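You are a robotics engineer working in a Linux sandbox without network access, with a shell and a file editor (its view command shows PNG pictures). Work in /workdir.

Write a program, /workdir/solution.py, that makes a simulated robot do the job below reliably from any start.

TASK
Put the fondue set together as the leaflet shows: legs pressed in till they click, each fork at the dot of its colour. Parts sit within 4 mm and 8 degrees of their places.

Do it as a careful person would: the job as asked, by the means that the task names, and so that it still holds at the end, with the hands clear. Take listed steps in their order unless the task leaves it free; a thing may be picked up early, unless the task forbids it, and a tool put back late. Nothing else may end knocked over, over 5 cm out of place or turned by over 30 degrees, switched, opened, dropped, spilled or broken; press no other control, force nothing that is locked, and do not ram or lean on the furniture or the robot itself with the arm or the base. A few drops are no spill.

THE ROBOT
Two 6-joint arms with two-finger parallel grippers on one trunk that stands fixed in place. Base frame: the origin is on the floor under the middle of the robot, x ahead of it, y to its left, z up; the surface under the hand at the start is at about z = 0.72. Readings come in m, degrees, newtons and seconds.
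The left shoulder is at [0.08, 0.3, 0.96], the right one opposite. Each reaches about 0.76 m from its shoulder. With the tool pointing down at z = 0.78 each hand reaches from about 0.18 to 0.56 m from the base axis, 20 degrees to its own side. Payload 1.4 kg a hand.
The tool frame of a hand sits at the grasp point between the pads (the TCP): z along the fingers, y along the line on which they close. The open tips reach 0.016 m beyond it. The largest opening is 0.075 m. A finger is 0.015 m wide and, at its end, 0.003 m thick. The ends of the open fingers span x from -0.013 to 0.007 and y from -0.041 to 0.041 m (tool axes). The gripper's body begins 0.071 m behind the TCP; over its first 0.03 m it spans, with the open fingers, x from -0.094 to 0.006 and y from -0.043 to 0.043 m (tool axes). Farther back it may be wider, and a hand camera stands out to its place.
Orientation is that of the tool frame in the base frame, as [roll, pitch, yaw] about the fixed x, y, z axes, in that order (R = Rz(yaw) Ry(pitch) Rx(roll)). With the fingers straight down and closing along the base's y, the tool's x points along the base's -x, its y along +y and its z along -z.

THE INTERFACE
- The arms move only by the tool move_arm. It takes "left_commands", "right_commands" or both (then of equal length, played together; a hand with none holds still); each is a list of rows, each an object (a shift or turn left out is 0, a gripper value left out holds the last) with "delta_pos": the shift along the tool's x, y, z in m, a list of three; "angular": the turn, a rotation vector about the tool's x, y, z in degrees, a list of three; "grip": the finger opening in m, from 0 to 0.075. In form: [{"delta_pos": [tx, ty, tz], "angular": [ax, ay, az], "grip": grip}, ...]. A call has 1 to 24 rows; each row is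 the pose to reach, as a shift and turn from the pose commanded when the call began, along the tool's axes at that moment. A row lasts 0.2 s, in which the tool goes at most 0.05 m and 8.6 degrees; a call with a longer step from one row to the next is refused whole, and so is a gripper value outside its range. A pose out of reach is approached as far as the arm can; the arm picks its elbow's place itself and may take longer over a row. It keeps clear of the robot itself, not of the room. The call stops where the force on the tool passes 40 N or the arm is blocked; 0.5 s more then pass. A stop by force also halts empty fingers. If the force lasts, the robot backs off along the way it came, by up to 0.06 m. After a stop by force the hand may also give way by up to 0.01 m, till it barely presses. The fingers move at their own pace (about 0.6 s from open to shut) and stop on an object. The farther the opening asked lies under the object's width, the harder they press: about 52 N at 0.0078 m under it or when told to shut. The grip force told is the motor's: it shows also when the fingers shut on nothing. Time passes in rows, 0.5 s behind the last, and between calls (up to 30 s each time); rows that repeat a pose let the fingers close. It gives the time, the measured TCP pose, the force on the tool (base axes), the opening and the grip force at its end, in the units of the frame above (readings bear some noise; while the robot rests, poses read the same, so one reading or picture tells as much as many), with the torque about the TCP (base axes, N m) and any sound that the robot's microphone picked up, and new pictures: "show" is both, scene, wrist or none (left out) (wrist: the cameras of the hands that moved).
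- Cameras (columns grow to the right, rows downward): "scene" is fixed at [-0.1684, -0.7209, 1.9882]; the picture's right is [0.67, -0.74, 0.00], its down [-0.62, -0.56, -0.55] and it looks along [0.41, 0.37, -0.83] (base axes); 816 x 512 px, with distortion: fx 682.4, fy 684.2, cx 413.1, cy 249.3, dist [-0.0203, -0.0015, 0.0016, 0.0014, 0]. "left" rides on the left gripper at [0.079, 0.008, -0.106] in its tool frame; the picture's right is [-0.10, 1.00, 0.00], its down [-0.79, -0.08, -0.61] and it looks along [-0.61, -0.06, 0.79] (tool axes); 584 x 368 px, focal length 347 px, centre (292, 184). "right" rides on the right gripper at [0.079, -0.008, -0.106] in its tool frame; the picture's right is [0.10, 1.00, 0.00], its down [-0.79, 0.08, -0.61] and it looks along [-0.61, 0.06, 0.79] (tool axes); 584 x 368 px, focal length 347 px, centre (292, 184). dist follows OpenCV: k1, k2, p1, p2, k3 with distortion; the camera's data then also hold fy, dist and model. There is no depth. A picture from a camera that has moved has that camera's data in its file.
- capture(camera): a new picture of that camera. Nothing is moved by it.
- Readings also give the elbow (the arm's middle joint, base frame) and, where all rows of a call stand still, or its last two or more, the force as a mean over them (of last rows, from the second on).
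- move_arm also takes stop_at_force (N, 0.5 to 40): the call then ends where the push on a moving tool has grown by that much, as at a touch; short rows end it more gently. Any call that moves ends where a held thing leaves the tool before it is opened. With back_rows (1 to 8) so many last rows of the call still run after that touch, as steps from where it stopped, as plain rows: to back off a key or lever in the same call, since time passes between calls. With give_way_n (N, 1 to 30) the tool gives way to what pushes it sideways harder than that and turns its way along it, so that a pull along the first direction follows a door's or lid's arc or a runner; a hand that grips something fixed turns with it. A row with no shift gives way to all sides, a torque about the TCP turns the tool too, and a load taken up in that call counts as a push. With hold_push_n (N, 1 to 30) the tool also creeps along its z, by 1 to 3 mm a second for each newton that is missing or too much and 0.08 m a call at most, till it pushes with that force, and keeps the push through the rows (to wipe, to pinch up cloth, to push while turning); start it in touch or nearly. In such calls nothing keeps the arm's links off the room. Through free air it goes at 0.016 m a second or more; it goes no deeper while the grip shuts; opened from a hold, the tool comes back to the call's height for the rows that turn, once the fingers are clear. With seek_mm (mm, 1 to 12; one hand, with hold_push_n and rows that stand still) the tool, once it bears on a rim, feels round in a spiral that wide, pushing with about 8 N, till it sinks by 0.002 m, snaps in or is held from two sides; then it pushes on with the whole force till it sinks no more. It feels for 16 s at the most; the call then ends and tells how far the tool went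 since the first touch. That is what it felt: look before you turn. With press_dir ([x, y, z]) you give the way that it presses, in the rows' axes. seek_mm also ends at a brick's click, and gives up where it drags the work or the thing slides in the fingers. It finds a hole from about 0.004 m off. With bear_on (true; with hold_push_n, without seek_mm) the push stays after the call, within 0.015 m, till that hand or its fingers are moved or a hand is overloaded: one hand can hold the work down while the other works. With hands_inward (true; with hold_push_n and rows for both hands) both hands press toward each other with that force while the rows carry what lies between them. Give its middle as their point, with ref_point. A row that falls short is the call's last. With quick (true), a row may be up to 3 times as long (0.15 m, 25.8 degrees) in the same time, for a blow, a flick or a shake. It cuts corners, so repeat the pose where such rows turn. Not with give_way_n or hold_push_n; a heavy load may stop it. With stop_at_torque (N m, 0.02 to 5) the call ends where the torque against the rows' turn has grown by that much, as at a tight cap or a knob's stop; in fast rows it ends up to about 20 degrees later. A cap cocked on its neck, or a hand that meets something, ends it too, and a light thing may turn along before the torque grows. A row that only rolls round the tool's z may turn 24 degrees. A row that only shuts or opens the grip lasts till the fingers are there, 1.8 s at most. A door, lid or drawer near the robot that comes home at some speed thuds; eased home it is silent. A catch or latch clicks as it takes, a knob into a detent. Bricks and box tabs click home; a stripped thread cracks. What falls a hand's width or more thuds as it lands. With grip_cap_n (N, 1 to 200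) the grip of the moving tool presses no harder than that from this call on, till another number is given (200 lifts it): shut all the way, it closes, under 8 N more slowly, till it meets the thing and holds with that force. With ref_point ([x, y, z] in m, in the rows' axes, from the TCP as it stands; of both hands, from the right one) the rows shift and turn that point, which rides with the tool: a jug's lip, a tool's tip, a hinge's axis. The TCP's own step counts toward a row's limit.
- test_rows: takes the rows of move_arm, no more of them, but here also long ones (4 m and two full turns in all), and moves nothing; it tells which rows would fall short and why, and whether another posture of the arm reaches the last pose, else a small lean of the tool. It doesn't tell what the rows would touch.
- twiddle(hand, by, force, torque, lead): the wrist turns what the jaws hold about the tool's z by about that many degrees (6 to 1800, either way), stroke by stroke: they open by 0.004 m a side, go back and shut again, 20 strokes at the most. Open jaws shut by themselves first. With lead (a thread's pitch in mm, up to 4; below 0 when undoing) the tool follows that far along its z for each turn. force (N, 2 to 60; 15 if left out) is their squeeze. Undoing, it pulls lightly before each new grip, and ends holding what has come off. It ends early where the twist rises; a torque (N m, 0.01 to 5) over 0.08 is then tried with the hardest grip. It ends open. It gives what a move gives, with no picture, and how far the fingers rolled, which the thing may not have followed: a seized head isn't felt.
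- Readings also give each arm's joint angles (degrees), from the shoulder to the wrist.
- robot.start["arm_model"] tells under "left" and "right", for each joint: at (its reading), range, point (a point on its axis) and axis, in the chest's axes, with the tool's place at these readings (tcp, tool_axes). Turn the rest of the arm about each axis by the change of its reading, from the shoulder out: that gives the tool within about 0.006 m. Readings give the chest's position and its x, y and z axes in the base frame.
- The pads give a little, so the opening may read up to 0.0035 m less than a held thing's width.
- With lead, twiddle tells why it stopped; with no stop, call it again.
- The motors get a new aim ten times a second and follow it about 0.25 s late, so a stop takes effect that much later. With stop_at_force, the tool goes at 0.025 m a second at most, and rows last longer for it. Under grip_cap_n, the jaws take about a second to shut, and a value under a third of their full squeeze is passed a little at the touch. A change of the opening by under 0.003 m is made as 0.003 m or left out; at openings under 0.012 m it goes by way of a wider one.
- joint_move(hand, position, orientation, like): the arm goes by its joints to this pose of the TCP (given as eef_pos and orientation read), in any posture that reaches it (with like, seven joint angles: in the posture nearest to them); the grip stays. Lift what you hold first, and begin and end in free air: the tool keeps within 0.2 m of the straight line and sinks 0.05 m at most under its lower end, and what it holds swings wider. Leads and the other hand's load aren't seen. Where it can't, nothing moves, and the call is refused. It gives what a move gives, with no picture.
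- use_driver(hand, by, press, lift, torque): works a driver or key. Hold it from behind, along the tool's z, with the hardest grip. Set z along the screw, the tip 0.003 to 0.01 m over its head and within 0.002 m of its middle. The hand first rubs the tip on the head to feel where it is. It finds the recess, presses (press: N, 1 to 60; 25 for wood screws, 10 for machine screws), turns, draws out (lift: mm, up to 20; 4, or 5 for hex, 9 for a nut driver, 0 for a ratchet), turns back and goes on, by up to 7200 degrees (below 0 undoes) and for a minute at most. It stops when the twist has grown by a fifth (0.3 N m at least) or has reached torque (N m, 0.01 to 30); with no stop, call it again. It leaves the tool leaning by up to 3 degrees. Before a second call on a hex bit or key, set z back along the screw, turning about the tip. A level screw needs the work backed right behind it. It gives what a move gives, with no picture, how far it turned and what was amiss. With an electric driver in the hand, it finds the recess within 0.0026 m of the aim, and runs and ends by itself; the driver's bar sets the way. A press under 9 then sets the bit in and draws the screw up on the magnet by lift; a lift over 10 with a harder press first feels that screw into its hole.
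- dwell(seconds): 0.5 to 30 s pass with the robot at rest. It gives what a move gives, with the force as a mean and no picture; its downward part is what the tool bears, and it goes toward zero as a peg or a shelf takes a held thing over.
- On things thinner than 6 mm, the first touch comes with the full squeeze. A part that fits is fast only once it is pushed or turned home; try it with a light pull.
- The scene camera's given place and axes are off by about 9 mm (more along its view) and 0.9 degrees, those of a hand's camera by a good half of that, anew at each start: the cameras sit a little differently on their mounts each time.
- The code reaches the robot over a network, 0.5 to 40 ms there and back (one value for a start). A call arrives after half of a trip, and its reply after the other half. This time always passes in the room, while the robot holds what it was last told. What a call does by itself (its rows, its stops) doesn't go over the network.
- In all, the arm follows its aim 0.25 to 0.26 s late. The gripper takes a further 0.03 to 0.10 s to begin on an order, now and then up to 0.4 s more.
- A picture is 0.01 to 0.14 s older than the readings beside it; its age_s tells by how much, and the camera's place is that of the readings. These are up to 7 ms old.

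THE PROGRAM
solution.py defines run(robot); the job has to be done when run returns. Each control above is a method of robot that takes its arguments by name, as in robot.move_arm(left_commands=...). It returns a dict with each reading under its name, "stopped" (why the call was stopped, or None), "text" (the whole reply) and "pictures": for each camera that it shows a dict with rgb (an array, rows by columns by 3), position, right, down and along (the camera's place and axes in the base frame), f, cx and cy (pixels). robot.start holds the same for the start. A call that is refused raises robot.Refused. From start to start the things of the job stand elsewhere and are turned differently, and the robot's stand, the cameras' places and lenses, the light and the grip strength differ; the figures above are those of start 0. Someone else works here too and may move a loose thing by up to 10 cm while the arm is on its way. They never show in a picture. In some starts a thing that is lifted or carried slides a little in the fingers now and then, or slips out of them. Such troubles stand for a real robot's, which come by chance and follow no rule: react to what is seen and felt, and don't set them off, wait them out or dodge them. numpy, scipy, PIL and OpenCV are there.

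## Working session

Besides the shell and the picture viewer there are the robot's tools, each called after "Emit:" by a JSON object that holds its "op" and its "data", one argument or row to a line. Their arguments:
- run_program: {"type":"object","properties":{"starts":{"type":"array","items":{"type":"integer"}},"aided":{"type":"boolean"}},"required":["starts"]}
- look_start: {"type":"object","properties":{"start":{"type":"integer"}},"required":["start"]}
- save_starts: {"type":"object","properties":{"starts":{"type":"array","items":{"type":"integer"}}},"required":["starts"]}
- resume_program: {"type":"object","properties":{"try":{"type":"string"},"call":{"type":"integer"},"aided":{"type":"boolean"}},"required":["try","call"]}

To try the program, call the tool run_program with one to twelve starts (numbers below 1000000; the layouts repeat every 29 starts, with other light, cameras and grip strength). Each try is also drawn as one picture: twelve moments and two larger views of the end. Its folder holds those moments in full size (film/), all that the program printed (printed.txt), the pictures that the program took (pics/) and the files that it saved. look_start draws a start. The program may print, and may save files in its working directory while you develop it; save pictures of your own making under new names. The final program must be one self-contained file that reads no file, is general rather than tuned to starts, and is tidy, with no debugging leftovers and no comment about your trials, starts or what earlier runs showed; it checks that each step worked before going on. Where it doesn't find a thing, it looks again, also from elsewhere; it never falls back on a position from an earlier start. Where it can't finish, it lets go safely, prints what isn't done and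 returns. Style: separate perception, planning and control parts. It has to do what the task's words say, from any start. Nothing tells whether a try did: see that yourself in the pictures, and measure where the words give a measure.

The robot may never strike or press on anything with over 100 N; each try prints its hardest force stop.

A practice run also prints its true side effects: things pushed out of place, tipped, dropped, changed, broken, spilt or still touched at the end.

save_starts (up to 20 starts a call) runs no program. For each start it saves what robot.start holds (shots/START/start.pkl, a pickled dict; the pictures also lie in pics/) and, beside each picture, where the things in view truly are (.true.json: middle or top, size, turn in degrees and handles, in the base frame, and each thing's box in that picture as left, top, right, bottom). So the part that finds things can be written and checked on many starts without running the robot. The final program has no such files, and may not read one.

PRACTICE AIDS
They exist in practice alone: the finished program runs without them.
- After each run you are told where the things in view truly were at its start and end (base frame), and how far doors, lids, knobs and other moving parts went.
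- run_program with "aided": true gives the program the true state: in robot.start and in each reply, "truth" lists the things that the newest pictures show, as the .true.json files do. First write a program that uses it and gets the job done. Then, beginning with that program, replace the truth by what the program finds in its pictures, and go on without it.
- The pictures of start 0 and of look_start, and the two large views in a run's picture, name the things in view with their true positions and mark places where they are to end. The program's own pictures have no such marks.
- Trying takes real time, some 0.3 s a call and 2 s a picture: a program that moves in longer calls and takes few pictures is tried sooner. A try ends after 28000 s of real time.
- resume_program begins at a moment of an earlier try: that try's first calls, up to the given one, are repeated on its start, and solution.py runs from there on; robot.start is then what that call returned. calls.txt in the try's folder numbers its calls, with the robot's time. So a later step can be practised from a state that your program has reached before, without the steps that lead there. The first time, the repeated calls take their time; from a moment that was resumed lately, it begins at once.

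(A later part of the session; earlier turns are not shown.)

View /workdir/v/a.png

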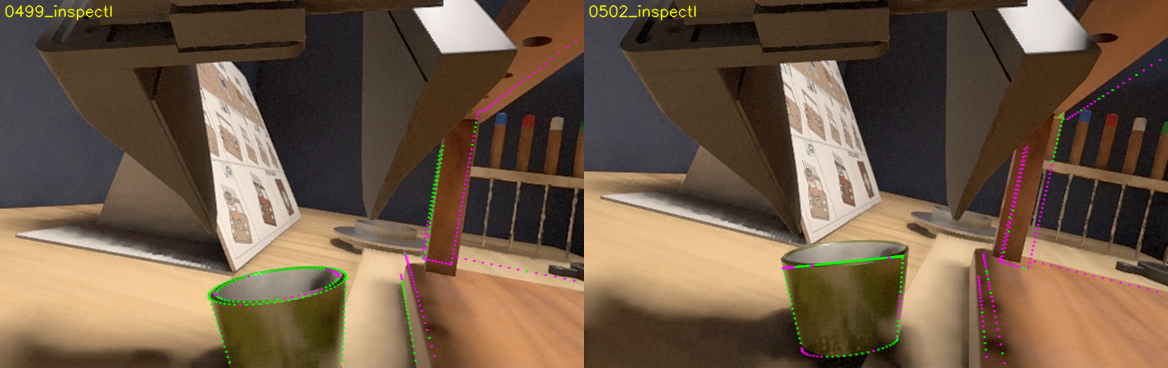

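```bash
cd /workdir; cat show.py; head -45 runs/033_start167/log.txt | cut -c1-200; cat src/e_perception.py
```

```text
import os;os.environ['OMP_NUM_THREADS']='1'
import sys;sys.path.insert(0,'/workdir/src')
from j_job import *
from tools import draw,mont
import devhooks,glob
np.set_printoptions(precision=2,suppress=True,linewidth=170)
def pixels(d,v): v.rgb=cv2.imdecode(v.rgb,1)
def get(d,n):
    d=glob.glob(f'runs/{d}*')[0] if not d.startswith('runs') else d
    f=glob.glob(f'{d}/shots/{int(n):04d}_*.pkl')[0];V,B,O=devhooks.load(f)
    for v in V: pixels(d,v)
    return V,B,O,os.path.basename(f)[:-4]
if __name__=='__main__':
    # show.py RUN zoom n1 n2 ...   (zoom 1 = whole picture)
    d=sys.argv[1];z=int(sys.argv[2]);ims=[];lab=[]
    for n in sys.argv[3:]:
        V,B,O,name=get(d,n)
        for v in V: ims.append(draw(v,B,O,z,(440,368) if z>1 else None));lab.append(name+v.tag[1][0])
    mont(ims,3 if z>1 else 2,'v/a.png',1,lab)
[47] fixture [(0.58, 349, -504), (0.58, 349, -504), (0.57, 349, -504), (0.5, 387, -504), (0.5, 387, -504), (0.5, 387, -504)]
[47] fixture [(0.74, 516, 302)]
[47] fixture [(0.93, 680, -370), (0.26, 706, -370), (0.23, 665, -262)]
[48] CHECKPOINT survey cpu 39 t 99
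[48] ==== burner right 0.12 from [509.5,-270.0,729.3] lean 10.66 grip [-3.6,0.0,26.3] open 71.80
[52] inspect burner 0.14 moved [-4.5,-12.1,3.3] tilt 3.36 bias [0.0,0.0,0.0]
[52] Trouble the burner is not where it was
[53] CHECKPOINT trouble cpu 40 t 107
[59]   finding 0.00 [496.4,-282.9,721.5] 8.02
[59]   finding 0.00 [496.2,-283.1,722.1] 6.73
[59]   finding 0.00 [364.6,-76.8,756.6] 3.03
[59]   finding 0.68 [484.2,-286.3,729.4] 0.94
[59] FOUND burner 0.68 [484.2,-286.3,729.4] 0.94
[59] ==== burner right 0.28 from [484.2,-286.3,729.4] lean 20.93 grip [-4.4,0.0,26.5] open 71.80
[63] inspect burner 0.76 moved [-0.8,-0.8,0.3] tilt 0.17 bias [0.0,0.0,0.0]
[65] inspect burner 0.74 moved [0.0,0.4,0.2] tilt 0.10 bias [0.0,0.0,0.0]
[66] at grip [0.6,-0.4,-0.1] [1.4,0.7,-0.1]
[67] gap 51.00 51.80 52.40 [-1.7,0.2,1.8]
[69] measure 1 0.75 slid [-1.0,0.0,1.1] [0.0,-0.2,-0.0] bias [0.0,0.0,0.0] gap 51.00
[75] measure 2 0.73 slid [0.1,-0.0,-0.4] [0.1,-1.6,-0.0] bias [0.9,-1.1,-1.3] gap 51.00
[75] hover [0.4,-2.0,18.2] tilt 1.19 yaw -0.16
[78] measure 2 0.81 slid [-0.0,0.0,-0.1] [-0.1,-0.0,0.0] bias [0.6,-1.1,-1.2] gap 51.00
[78] hover [0.1,-0.4,7.3] tilt 0.17 yaw -0.15
[81] settled [-0.1,-0.2,7.3] tilt 0.22 [-0.3,0.6,0.2]
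[82] pecked [-0.2,-0.9,-0.2] tilt 0.22 [-1.5,0.4,6.4]
[84] measure 2 0.76 slid [0.1,-0.1,-0.1] [0.1,-0.0,-0.1] bias [0.3,0.3,-0.8] gap 51.00
[84] down [-0.5,0.5,0.3] tilt 0.14
[89] PLACED burner 0.74 [-0.5,0.4,0.2] tilt 0.27 yaw 30.00
[90] CHECKPOINT placed cpu 46 t 151
[90] ==== tin right 0.36 from [249.3,-275.3,729.4] lean 1.16 grip [-2.0,0.0,42.1] open 62.70
[95] inspect tin 0.82 moved [-0.6,0.0,0.2] tilt 0.57 bias [0.0,0.0,0.0]
[98] inspect tin 0.80 moved [0.3,-0.1,-0.2] tilt 0.55 bias [0.0,0.0,0.0]
[99] at grip [0.0,-0.4,-0.1] [0.1,-0.4,1.6]
[100] gap 41.30 42.70 52.20 [0.3,-0.4,0.7]
[103] measure 1 0.76 slid [-0.8,-0.1,0.2] [-0.1,0.1,-0.0] bias [0.0,0.0,0.0] gap 41.30
[109] measure 2 0.76 slid [0.1,0.3,0.1] [-0.3,0.1,0.0] bias [1.2,-1.1,-1.5] gap 41.30
[109] hover [1.7,-1.8,36.1] tilt 0.33 yaw -0.15
[114] measure 2 0.79 slid [-0.0,-0.1,-0.4] [0.1,-0.3,0.0] bias [1.1,-1.0,-1.3] gap 41.30
[114] hover [-0.1,-0.1,27.3] tilt 0.19 yaw 0.18
[115] settled [0.3,-0.1,27.3] tilt 0.24 [-0.3,-0.1,0.4]
[116] pecked [-0.3,-0.3,14.2] tilt 0.15 [-0.1,0.1,0.9]
[119] measure 2 0.78 slid [-0.6,-0.0,0.3] [0.1,-0.5,0.0] bias [0.7,-0.3,-1.3] gap 41.30
[119] down [-0.1,0.6,3.3] tilt 0.71
[124] PLACED tin 0.72 [-0.3,1.6,-0.2] tilt 2.01 yaw 29.98
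[125] CHECKPOINT placed cpu 53 t 195
from c_models import *
from d_edges import *

# =============================================================================
# Perception: finding the camera's seat, the base and the parts
# =============================================================================

LIKELY, SURE = 0.5, 0.6      # shares of a body's edges that have to show


def find_mount(side, picture, gap):
    """Where a hand's camera truly sits, from the outline of the fingers in its picture."""
    view, hand = View(picture, np.eye(4)), Body(finger_outline(gap), inverse(CAMERA_MOUNT[side]))
    expected, shifts = hand.pose, lattice(0.013, (0.0012, 0.001, 0.0012), hand.pose[:3, :3])
    hand.pose = shifted(hand.pose, shifts[Trace(view, hand).scan(shifts).argmax()])
    fit([(view, hand)], {hand: (expected, spread(5, 0.35))}, reaches=(2, 1.5, 1, 1))
    return inverse(hand.pose)


def support(views, body, others=()):
    """The share of a body's edges that the views show, in their weakest direction, and the edges' length."""
    found, length = np.array([Trace(view, body, others).support() for view in views]).transpose(1, 0, 2)
    mean = found.sum() / (length.sum() + 1e-9)
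    weakest = ((found + 5 * mean) / (length + 5)).min(1)
    weights = np.sqrt(length.sum(1))
    return float(weakest @ weights / (weights.sum() + 1e-9)), float(length.sum() / 3)


def orient(view, bodies, reach, others=()):
    """Finds the camera's pose, within a reach, from bodies that stand still. Returns its covariance, or None."""
    expected, others = view.pose, [*bodies, *others]
    bodies = [body for body in bodies if view.inside(view.project(body.skin[::5])[0]).any()]
    step, swing = (0.002, round(reach / 0.014) * 2) if reach > 0.01 else (0.001, 0)
    rolls, shifts = range(-swing, swing + 1, 2), lattice((reach, reach, min(reach, 0.012)), (step, step, 3 * step), expected[:3, :3])
    best = -np.inf, expected
    for roll in rolls:
        view.pose = expected @ pose(rot_z(roll))
        traces = [trace for trace in (Trace(view.shrunk(2), body, others) for body in bodies) if len(trace) > 10]
        if traces:
            scores = sum(trace.scan(shifts) for trace in traces) * (1 - 0.15 * (norm(shifts, axis=1) / shifts.max()) ** 2)
            best = max(best, (scores.max(), shifted(view.pose, -shifts[scores.argmax()])), key=lambda b: b[0])
    view.pose = best[1]
    covariance = fit([(view, body) for body in bodies], {view: (expected, spread(reach / 3 / MM, reach / 0.01))},
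                     others, (5, 4, 3, 2, 1.5, 1) if reach > 0.01 else (3, 2, 1.5, 1))
    shares, lengths = np.reshape([support([view], body, others) for body in bodies], (-1, 2)).T
    if lengths.sum() > 60 and shares @ lengths > 0.45 * lengths.sum():
        return covariance[view]
    view.pose = expected
    return None


def track(views, part, others, reach, angle, poses=()):
    """Fits a part that lies at its last pose, or else within a reach of it or of one of some others.

    Returns the share of its edges that show; None if the views could hardly show any.
    """
    expected, best = part.pose, (-1.0, None)
    if sum(Trace(view, part, others).project()[2].sum() for view in views) < 20:
        return None
    step = np.maximum(np.divide(reach, 7), MM)
    coarse = [view.shrunk(int(np.clip(1.4 * step.max() * view.f / norm(view.place - part.middle), 1, 4))) for view in views]
    scanned, near, wide = likeliest(coarse, part, [expected, *poses], lattice(reach, step), others), (3, 2, 1.5, 1), (6, 4, 3, 2, 1.5, 1)
    for start, reaches, doubt in ((expected, near, 0), (scanned, near, 0.05), (expected, wide, 0.08), (scanned, wide, 0.08)):
        if reaches is near or best[0] < SURE:
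            part.pose = start
            fit([(view, part) for view in views], {part: (start, spread(0.4 * np.divide(reach, MM), angle))}, others, reaches)
            best = max(best, (support(views, part, others)[0] - doubt, part.pose), key=lambda b: b[0])
    part.pose = best[1]
    if part.kind.is_round:
        part.pose = pose(align(expected[:3, 2], part.pose[:3, 2]) @ expected[:3, :3], part.place)
    return best[0]


def guesses(views, shape, centre, reach, yaws, count):
    """The likeliest places of a large upright body near a point, from shrunk views."""
    small, shifts, found = [view.shrunk(3) for view in views], lattice((0.04, 0.04, 0), 0.005), []
    for tile, yaw in product(lattice((*reach, 0), 0.08), yaws):
        body = Body(shape, pose(rot_z(yaw), centre + tile))
        traces = [trace for trace in (Trace(view, body) for view in small) if len(trace) > 20]
        if traces:
            scores = sum(trace.scan(shifts, 200) for trace in traces)
            found.append((scores.max(), shifted(body.pose, shifts[scores.argmax()])))
    best = []
    for _, T in sorted(found, key=lambda f: -f[0]):
        if len(best) < count and all(distance > 0.03 or angle > 12 for distance, angle in (apart(T, B) for B in best)):
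            best.append(T)
    return best


def find_base(view):
    """The base, as one picture of a camera that is not yet calibrated shows it, or None."""
    expected, best = view.pose, (0, None)
    for T in guesses([view], BASE, np.array([0.43, -0.06, MAT]), (0.09, 0.17), range(0, 360, 6), 5):
        base = Body(BASE, T, "base")
        if orient(view, [base], 0.04) is not None:
            share, length = support([view], base)
            T = expected @ inverse(view.pose) @ T
            if share > 0.62 and length > 250 and share * length > best[0]:
                best = share * length, Body(BASE, pose(rot_z(yaw_of(T)), (*T[:2, 3], MAT)), "base")
        view.pose = expected
    return best[1]


def table_tint(views, base):
    """The tint of the bare table round the base."""
    points = lattice((0.25, 0.42, 0), 0.012) + (0.52, base.place[1], MAT)
    tints = np.vstack([view.shrunk(2).tints(points[view.sees(points, [base])]) for view in views])
    return np.median(tints[tints[:, 2] > np.median(tints[:, 2]) - 0.7], axis=0)


def colours(tints):
    """Which of these tints count as each colour."""
    warm, green, light = tints.T
    return {"blue": warm < -0.8, "grey": (warm > -0.8) & (warm < -0.27), "black": light < -0.8,
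            "green": (green > 0.07 + 0.25 * np.maximum(warm, 0)) & (warm < 0.65),
            "brass": (warm > 0.35) & (green > 0.12), "orange": (warm > 0.2) & (green < 0.01)}


def has_its_colours(views, part, others):
    inner = part.middle + 0.93 * (part.skin - part.middle)
    tints = np.vstack([view.tints(inner[view.sees(inner, others)]) for view in views])
    found = colours(tints)
    return len(tints) > 20 and all(found[name].mean() >= share for name, share in part.kind.colours.items())


def best_views(views, body, others, count):
    """The views that show the most of a body, the nearer ones counting more."""
    points = body.skin[::max(1, len(body.shape.skin) // 25)]
    worth = np.array([view.sees(points, others).mean() ** 2 / norm(view.place - body.middle) for view in views])
    return [views[k] for k in np.argsort(-worth)[:count] if worth[k] > 0.15 * worth.max()]


def fit_loosely(views, body, prior, others):
    """Fits a body to views whose poses are each a little off. Returns its support, and the views as moved."""
    views = [copy(view) for view in views]
    fit([(view, body) for view in views],
        {body: (body.pose, prior), **{view: (view.pose, spread(1.5, 0.25)) for view in views}}, others)
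    share, length = support(views, body, others)
    return share * min(1.0, length / 60), views


def likeliest(views, body, poses, shifts, others):
    """The best of these poses of a body, each after the best of the shifts."""
    best = -np.inf, body.pose
    for T in poses:
        traces = [trace for trace in (Trace(view, body.at(T), others) for view in views) if len(trace) > 5]
        if traces:
            scores = sum(trace.scan(shifts, 60) for trace in traces) / np.sqrt(sum(t.project()[2].sum() for t in traces) + 20)
            if scores.max() > best[0]:
                best = scores.max(), shifted(T, shifts[scores.argmax()])
    return best[1]


def find_fixture(views, others, shape, T, reach, swing, pitch=None):
    """The pose of a large upright body that stands within this reach and swing of a pose, or None.

    A row of like things also fits fairly well when it is off by their pitch, so those poses are tried as well.
    """
    def tried(start):
        body = Body(shape, start)
        share = fit_loosely(best_views(views, body, others, 6), body, spread(5, (0.3, 0.3, 3)), others)[0]
        return share, pose(rot_z(yaw_of(body.pose)), (*body.place[:2], T[2, 3]))

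    yaws = yaw_of(T) + np.arange(-swing, swing + 1, 3)
    found = [tried(guess) for guess in guesses(best_views(views, Body(shape, T), others, 8), shape, T[:3, 3], reach, yaws, 3)]
    if pitch is not None:
        found += [tried(start @ pose(p=np.multiply(pitch, k))) for (_, start), k in product(found, (-2, -1, 1, 2))]
    log('fixture', [(round(s, 2), int(B[0, 3] / MM), int(B[1, 3] / MM)) for s, B in sorted(found, key=lambda f: -f[0])[:6]])  # dev
    return max([(0.4, None), *found], key=lambda f: f[0])[1]


def find_fixtures(views, scene):
    """Adds to the scene the rack with its forks, the holders with their legs and the leaflet, if the views show them."""
    others, expected = scene.things(), pose(p=scene.base.place + RACK_FROM_BASE)
    rack = find_fixture(views, others, FULL_RACK, expected, (0.09, 0.09), 9, (SLOT * MM, 0, 0))
    holders = None if rack is None else find_fixture(views, others, FULL_HOLDERS, rack @ pose(p=HOLDERS_AT), (0, 0), 3)
    if holders is not None:
        scene.rack = Body(RACK_SHAPE, rack, "rack")
        scene.holders = [Body(HOLDER, holders @ T, "holder") for T in HOLDERS_IN_ROW]
        scene.parts += [Part(KINDS["fork"], rack @ T) for T in FORKS_IN_RACK]
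        scene.parts += [Part(KINDS["leg"], holder.pose) for holder in scene.holders]
        leaflet = find_fixture(views, scene.things(), LEAFLET, rack @ pose(p=(0.32, 0.16, TABLE - MAT)), (0.09, 0.09), 18)
        scene.leaflet = None if leaflet is None else Body(LEAFLET, leaflet, "leaflet")


class ColourMap:
    """For each cell of the table, the share of the views that see each colour at a height above it."""

    CELL = 0.005

    def __init__(self, views, scene, height):
        xs, ys = np.arange(0.13, 0.86, self.CELL), np.arange(-0.74, 0.46, self.CELL)
        self.cells = np.stack(np.meshgrid(xs, ys, [0.0], indexing="ij"), -1)[:, :, 0]
        points = self.cells.reshape(-1, 3)
        points[:, 2] = scene.ground(points)
        on_board, points, total = points[:, 2] > MAT + MM, points + UP * height, np.zeros(len(points))
        free = TABLE_TOP.distance(apply(inverse(scene.rack.pose), points)) < 0.008
        if scene.leaflet:
            free &= LEAFLET.distance(apply(inverse(scene.leaflet.pose), points)) > 0.01
        shares = {name: np.zeros(len(points)) for name in colours(np.zeros((0, 3)))}
        for view in views:
            seen = free & view.sees(points, scene.things())
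            weight = (0.3 / norm(points[seen] - view.place, axis=1)) ** 2
            total[seen] += weight
            for name, found in colours(view.shrunk(2).tints(points[seen])).items():
                shares[name][seen] += weight * found
        shares["orange"][on_board] = 0
        self.shares = {name: (share / (total + 0.1)).reshape(len(xs), -1) for name, share in shares.items()}
        self.known = (total / (total + 0.1)).reshape(len(xs), -1)

    def spots(self, kind, attitudes):
        """Places where a patch of a kind's size and colours stands out, the clearest first."""
        share = sum(self.shares[name] for name in kind.colours)
        half = int(kind.shape.radius / self.CELL) + 4
        under = lattice((half * self.CELL, half * self.CELL, 0), self.CELL) - UP * 0.3
        scores = np.zeros_like(share)
        for R in attitudes:
            back = inverse(pose(R, -R @ kind.shape.bounds.mean(0)))
            patch = kind.shape.hides(apply(back, UP * 50), apply(back, under)).reshape(2 * half + 1, -1).astype(np.float32)
            around = cv2.dilate(patch, np.ones((7, 7))) - cv2.dilate(patch, np.ones((3, 3)))
            inside, outside, known = (cv2.filter2D(image, -1, mask / mask.sum())
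                                      for image, mask in ((share, patch), (share, around), (self.known, around)))
            scores = np.maximum(scores, inside - outside / (known + 0.02))
        peaks = (scores >= cv2.dilate(scores, np.ones((half | 1, half | 1)))) & (scores > 0.09)
        return self.cells[peaks][np.argsort(-scores[peaks])]


def attitudes(kind, fallen):
    """Groups of the ways in which a part may stand, or lie once it has fallen over."""
    turns = list(rot_z([0] if kind.is_round else np.arange(0, 360 / len(kind.turns), 10)))
    if not fallen:
        tilts = (14, 27) if kind.is_round else (12,)
        return [turns, *([turn(heading(yaw + more) * tilt) @ R for tilt in tilts for more in (-22, 22) for R in turns]
                         for yaw in range(0, 360, 90))]
    on_side, upside_down = [rot_z(yaw) @ rot_y(90) for yaw in range(0, 360, 15)], [R @ rot_y(180) for R in turns]
    return [on_side] if kind.is_rod else [upside_down] if kind.shape.radius > 0.06 else [on_side, upside_down]


def recognise(views, scene, kind, poses, reach, grounded=True):
    """The support for a part of this kind within a reach of one of these poses, and that part."""
    part, others = Part(kind, poses[0]), scene.things()
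    chosen = best_views(views, part, others, 5)
    if not chosen:
        return 0.0, part
    part.pose = likeliest([view.shrunk(2) for view in chosen[:4]], part, poses,
                          lattice((reach, reach, 0.005), (0.003, 0.003, 0.005)), others)
    share, moved = fit_loosely(chosen, part, spread(5, 12), others)
    if kind.name == "pot" and share > 0.4:
        part.pose = likeliest([view.shrunk(2) for view in best_views(views, part, others, 10)], Body(HANDLE, part.pose),
                              part.pose @ pose(rot_z(np.arange(0, 360, 4))), lattice(0, 1), others)
        share, moved = fit_loosely(chosen, part, spread(5, 12), others)
    hover = (part.skin[:, 2] - scene.ground(part.skin)).min() * grounded
    clash = min(body.shape.distance(apply(inverse(body.pose), part.skin)).min() for body in others)
    if share < LIKELY or abs(hover) > 0.012 or clash < -0.006 or not has_its_colours(moved, part, others):
        return 0.0, part
    sight = unit(np.mean([unit(part.middle - view.place) for view in chosen], axis=0))
    part.pose = shifted(part.pose, sight * hover / max(-sight[2], 0.5))
    return share, part


def recognise_at(views, scene, kind, spots, fallen, reach=None):
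    """The best supported part of this kind that stands, or has fallen over, at one of these spots."""
    best = 0.0, None
    for ways, spot in product(attitudes(kind, fallen), spots):
        if best[0] < SURE:
            poses = [kind.resting(R, spot) for R in ways]
            best = max(best, recognise(views, scene, kind, poses, reach or 0.013 + 0.17 * kind.shape.radius), key=lambda b: b[0])
    return best


def open_spots(scene, kind, colour_map, fallen):
    """The spots where a map has the colours of a kind and no known part stands."""
    return [spot for spot in colour_map.spots(kind, attitudes(kind, fallen)[0])
            if all(norm((spot - part.middle)[:2]) > 0.02 and
                   part.shape.distance(apply(inverse(part.pose), [spot + UP * 0.012]))[0] > 0.01 for part in scene.parts)]


def candidates(views, scene, kind, colour_map, fallen, wanted):
    """The supports and the parts of one kind that the views show where the map has its colours, the surest first."""
    found = []
    for spot in open_spots(scene, kind, colour_map, fallen)[:wanted + 7]:
        if sum(share > SURE for share, _ in found) < wanted:
            share, part = recognise_at(views, scene, kind, [spot], fallen)
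            if share > LIKELY and all(norm(part.middle - rival.middle) > 0.02 for _, rival in found):
                found.append((share, part))
    return sorted(found, key=lambda f: -f[0])[:wanted]


def find_parts(views, scene):
    """Adds to the scene the missing parts that the views show standing on the table."""
    maps = {}
    for kind in map(KINDS.get, ("pot", "guard", "ring", "cover", "tin", "cup", "burner", "snuffer")):
        if kind in scene.missing():
            maps[kind.level] = maps.get(kind.level) or ColourMap(views, scene, kind.level)
            wanted = kind.count - len(scene.named(kind.name))
            scene.parts += [part for _, part in candidates(views, scene, kind, maps[kind.level], False, wanted)]


def find_again(views, scene, kind, poses):
    """The support and the pose of a part that has got away: at one of some poses, under the first of them, or anywhere."""
    def findings():
        for T in poses:
            yield recognise(views, scene, kind, [T], 0.012, False)
        colour_map = ColourMap(views, scene, kind.level)
        spots = np.array(sorted(lattice((0.05, 0.05, 0), 0.05), key=norm)) + Body(kind.shape, poses[0]).middle
        spots[:, 2] = scene.ground(spots)
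        ways = (True,) if kind.name == "fork" else (False, True)
        for fallen in ways:
            yield from candidates(views, scene, kind, colour_map, fallen, 1)
        for fallen in ways:
            yield recognise_at(views, scene, kind, spots, fallen, 0.027)

    best, spot = (0.0, None), np.inf
    for share, part in findings():
        log('  finding', share, part and part.place / MM, part and tilt_of(part.pose))  # dev
        if share and share > best[0] + 0.12 * (norm(part.middle - spot) < 0.025):     # at one spot the likelier way counts more
            best, spot = (share, part.pose), part.middle
        if best[0] > SURE:
            break
    return best


def tint_of(view, points, others):
    """The colour that a view shows at these points, as one tint, or None."""
    seen = view.sees(points, others)
    return np.median(view.tints(points[seen]), axis=0) if seen.sum() >= 4 else None


def cap_tint(view, fork, others):
    toward = unit(apply(inverse(fork.pose), view.place) * (1, 1, 0))
    points = [rot_z(angle) @ toward * 7 + UP * z for angle in (-30, -10, 10, 30) for z in (70, 73, 76, 79)]
    return tint_of(view, apply(fork.pose, np.array(points) * MM), others)


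def dot_tint(view, base, dot, others):
    return tint_of(view, apply(on_base(base, dot, RAIL + 0.5), lattice((0.002, 0.002, 0), MM)), others)


def match_colours(caps, dots):
    """For each dot, the number of the cap that has its hue. Brightness tells nothing, as either may lie in a shadow."""
    caps, dots = (np.subtract(tints, np.mean(tints, axis=0)) * (1, 2.5, 0) for tints in (caps, dots))
    return linear_sum_assignment(((dots[:, None] - caps) ** 2).sum(2))[1]
```

```bash
cd /workdir; cat src/j_job.py
```

```text
from i_hands import *

# =============================================================================
# Control: the job, step by step
# =============================================================================


class Job(Worker):
    """Puts the set together."""

    MOST_TROUBLES, MOST_STEPS = 25, 200

    def __init__(self, robot):
        super().__init__(robot)
        self.planner = Planner(self.arms.values(), self.scene)
        self.seats = {}                   # the places of the steps that have been begun
        self.errands = []                 # the place for the part in hand, once for each try that is left
        self.looked_at = []               # the parts for which a close look has already changed the plan
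        self.shut_in = []                 # the parts for which the base has been dragged aside
        self.dragged = np.zeros(3)        # how far the hands have moved the base
        self.pushes = 0                   # how often they have tried to push it back
        self.is_checked = True            # whether the finished set has been looked over

    def read_colours(self, seats):
        """Gives each place in the rail the fork that has the colour of its dot."""
        arm, scene, forks = self.arms["right"], self.scene, self.scene.named("fork")
        rack, caps, dots = Body(FULL_RACK, scene.rack.pose), [None] * 6, [None] * 6
        self.make_way(arm)
        for swing, slant in ((0, 50), (25, 35), (-25, 60)):
            points = np.array([apply(fork.pose, UP * 0.075) for fork in forks])
            if self.aim(arm, points, 0.27, looking(yaw_of(scene.rack.pose) - 60 + swing, slant + 5), *forks):
                view = self.snap(arm)
                if orient(view, [rack], 0.008) is not None:
                    caps = [cap_tint(view, fork, scene.things(fork)) if tint is None else tint for fork, tint in zip(forks, caps)]
                shot('caps', [view], [rack])  # dev
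            points = apply(scene.base.pose, np.insert(DOTS, 2, RAIL + 1, axis=1) * MM)
            if self.aim(arm, points, 0.27, looking(yaw_of(scene.base.pose) + swing, slant - 5)):
                view = self.look(arm)
                dots = [dot_tint(view, scene.base, dot, scene.things()) if tint is None else tint for dot, tint in zip(DOTS, dots)]
                shot('dots', [view], [scene.base])  # dev
            if all(tint is not None for tint in caps + dots):
                for seat, k in zip(seats, match_colours(caps, dots)):
                    seat.wants = forks[k]
                log('colours', match_colours(caps, dots), 'caps', np.array(caps) * 10, 'dots', np.array(dots) * 10)  # dev
                return
        raise Trouble("the colours of the forks and the dots are not all to be seen")

    def open_seats(self):
        """The empty places of the first step that is not done."""
        for name in STEPS:
            if name not in self.seats:
                seats = self.scene.seats(name)
                if name == "fork":
                    self.read_colours(seats)
                self.seats[name] = sorted(seats, key=lambda seat: -seat.at[0] if name != "fork" else -seat.at[1])
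            seats = [seat for seat in self.seats[name] if all(part.seat is not seat for part in self.scene.parts)]
            if seats:
                return seats
        return []

    def fetch(self, part, transfer):
        """Takes a part as planned. Returns False, once, if a close look shows that the plan had better be made anew."""
        if not transfer:
            raise Lost(part, f"there is no way to take the {part.name}")
        log('====', part.name, transfer.side, transfer.cost, 'from', part.place / MM, 'lean', 180 - tilt_of(transfer.take.tool), 'grip', transfer.grip.tool[:3, 3] / MM, 'open', transfer.take.gap / MM)  # dev
        self.planner.tried.append((part, transfer.side, transfer.grip))
        if not self.approach(part, transfer) and part not in self.looked_at:
            self.looked_at.append(self.planner.tried.pop()[0])
            return False
        self.looked_at = []
        self.take(part, transfer)
        return True

    def fetch_for(self, seat, part, transfer):
        """Takes up a part for a seat. Returns whether it did."""
        self.errands = [seat] * 3
        return self.fetch(part, transfer)

    def park(self, part, transfer):
        """Takes a part and puts it down where it is better placed. Returns whether it did."""
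        self.errands = []
        if not self.fetch(part, transfer):
            return False
        self.set_down(self.arms[transfer.side], [transfer.rest, *self.planner.parking_places(part, transfer.rest[:3, 3])])
        checkpoint('park')  # dev
        return True

    def shift_base(self, goal):
        haul, before = self.planner.haul(goal), self.scene.base.place
        log('==== haul', (goal[:3, 3] - before) / MM, haul and (haul[0].side, haul[1][:3, 3] / MM, 180 - tilt_of(haul[1])))  # dev
        self.scene.lost.append(self.scene.base)
        self.drag_base(*haul, goal[:3, 3] - before)
        self.dragged += self.scene.base.place - before
        checkpoint('haul')  # dev

    def drag_base_aside(self, part):
        """Moves the base if it keeps the hands from a part. Returns whether it was moved."""
        goal = self.planner.base_aside(part)
        if goal is not None:
            self.shut_in = [part, *(waiting for waiting in self.shut_in if waiting is not part)]
            self.shift_base(goal)
        return goal is not None

    def bring_out(self, part):
        """Takes up a part for which the base has made way, so that the base can go back; unless it is due, parks it."""
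        if self.drag_base_aside(part):
            return
        seats = self.open_seats()
        is_due = seats[0].kind is part.kind and seats[0].wants in (None, part)
        transfer = is_due and self.planner.direct(seats, part)[1]
        if transfer:
            is_done = self.fetch_for(seats[0], part, transfer)
        else:
            relay = self.planner.relay(part, avoid=[Body(BASE_BULK, shifted(self.scene.base.pose, -self.dragged))])
            is_done = not relay or self.park(part, relay)
        if is_done:
            self.shut_in.remove(part)

    def push_base_back(self):
        """Slides the base back to about where it stood, as far as there is room."""
        self.pushes += 1
        for rest in (0.008, 0.02, 0.03):
            goal = shifted(self.scene.base.pose, unit(self.dragged) * rest - self.dragged)
            if self.planner.haul(goal):
                return self.shift_base(goal)

    def free(self, part):
        """Moves what keeps the hands from a part, if anything does. Returns whether something was moved."""
        blocker = self.planner.blocker(part)
        transfer = blocker and self.planner.relay(blocker, avoid=[Body(ELBOW_ROOM, pose(p=part.middle))])
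        if transfer:
            self.park(blocker, transfer)
        return bool(transfer) or self.drag_base_aside(part)

    def fill(self, seats):
        """Takes up a part for the first of these seats, or does what has to be done before that."""
        planner = self.planner
        is_first_leg = seats[0].kind.name == "leg" and len(seats) == seats[0].kind.count
        if is_first_leg and any(self.drag_base_aside(part) for part in self.scene.loose() if not part.stuck):
            return            # the base is best dragged by an empty socket
        part, transfer = planner.direct(seats)
        cost = transfer.cost if transfer else np.inf
        if cost > planner.EASY and not (part.stuck and transfer):
            if self.free(part):
                return
            relay = planner.relay(part, seats[0], cost - planner.RELAY)
            if relay:
                self.park(part, relay)
                return
        self.fetch_for(seats[0], part, transfer)

    def find(self, thing):
        """Finds a lost thing again; a part may turn out to sit in its place."""
        if thing is self.scene.base:
            self.relocate_base()
        else:
            taken = [part.seat for part in self.scene.parts]
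            seats = [seat for seat in self.seats.get(thing.name, ()) if seat not in taken and seat.wants in (None, thing)]
            before = thing.middle
            self.search(thing, [thing.origin, *(seat.pose for seat in seats)])
            thing.is_dim = norm(thing.middle - before) < 0.005
            if thing.name != "leg":
                thing.seat = next((seat for seat in seats if seat.holds(thing.pose)), None)
        self.scene.lost.remove(thing)

    def check(self):
        """Looks the set over from several sides; a part that a hand may have knocked out of its place counts as lost."""
        scene = self.scene
        views = self.circle(scene.base.middle[None], [(True, 0, 35, 0.33), (False, 0, 40, 0.33), (True, 30, 55, 0.33)],
                            *scene.assembly())
        views = [view for view in views if orient(view, [scene.base], 0.012, scene.things()) is not None]
        for part in (part for name in ("cup", "fork", "pot", "guard") for part in scene.named(name) if views):
            seen, (as_left, length) = Part(part.kind, part.pose), support(views, part, scene.things())
            share = track(views, seen, scene.things(part), 0.006, 3)
            log('check', part.name, share, as_left, length, (seen.place - part.seat.pose[:3, 3]) / MM, tilt_of(seen.pose))  # dev
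            if share is not None and length > 30 and (share < 0.3 or share > as_left + 0.25 and not part.seat.holds(seen.pose)):
                scene.lost.append(part)
        shot('check', views, scene.assembly(), scene.things())  # dev
        for part in scene.lost:
            part.seat = None
        self.is_checked = True

    def step(self):
        """Does the next thing that is called for. Returns whether there was any."""
        holder = next((arm for arm in self.arms.values() if arm.part), None)
        if self.scene.base in self.scene.lost:
            self.find(self.scene.base)
        elif holder and self.errands:
            self.deliver(holder, self.errands.pop())
            self.is_checked = bool(self.scene.loose())
            checkpoint('placed')  # dev
        elif holder:
            self.set_down(holder, self.planner.parking_places(holder.part, holder.part.middle))
        elif self.scene.lost:
            self.find(self.scene.lost[0])
        elif self.shut_in:
            self.bring_out(self.shut_in[0])
        elif norm(self.dragged) > 0.035 and self.pushes < 3:
            self.push_base_back()
        elif not self.is_checked:
            self.check()
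        elif self.open_seats():
            self.fill(self.open_seats())
        else:
            return False
        return True

    def assemble(self):
        troubles = []
        for _ in range(self.MOST_STEPS):
            try:
                if not self.step():
                    return
            except Trouble as trouble:
                log('Trouble', trouble)  # dev
                troubles.append((str(trouble), len(self.scene.loose())))
                if len(troubles) > self.MOST_TROUBLES or troubles.count(troubles[-1]) > (4 if isinstance(trouble, Lost) else 3):
                    raise
                print(f"Trying again: {trouble}.")
                if isinstance(trouble, Misheld):
                    self.errands = []
                doubted = trouble.thing if isinstance(trouble, Lost) else isinstance(trouble, Bumped) and self.scene.base
                if doubted and doubted not in self.scene.lost:
                    self.scene.lost.append(doubted)
                checkpoint('trouble')  # dev

    def finish(self):
        """Lets go of what is still held, takes the hands clear and tells what is not done."""
        for arm in self.arms.values():
            with suppress(Trouble):
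                if arm.part:
                    self.set_down(arm, self.planner.parking_places(arm.part, arm.part.middle))
        for arm in self.arms.values():
            with suppress(Trouble):
                self.make_way(arm)
        seated = [part.name for part in self.scene.parts if part.seat]
        undone = [f"{kind.count - seated.count(name)} x {name}" for name, kind in KINDS.items() if seated.count(name) < kind.count]
        print(f"Not in place: {', '.join(undone)}." if undone else "The fondue set is put together.")

    def run(self):
        try:
            if not self.scene.base:  # dev
                self.survey()  # dev
                checkpoint('survey')  # dev
            #final self.survey()
            self.assemble()
        except Trouble as trouble:
            print(f"Giving up: {trouble}.")
        self.finish()
```

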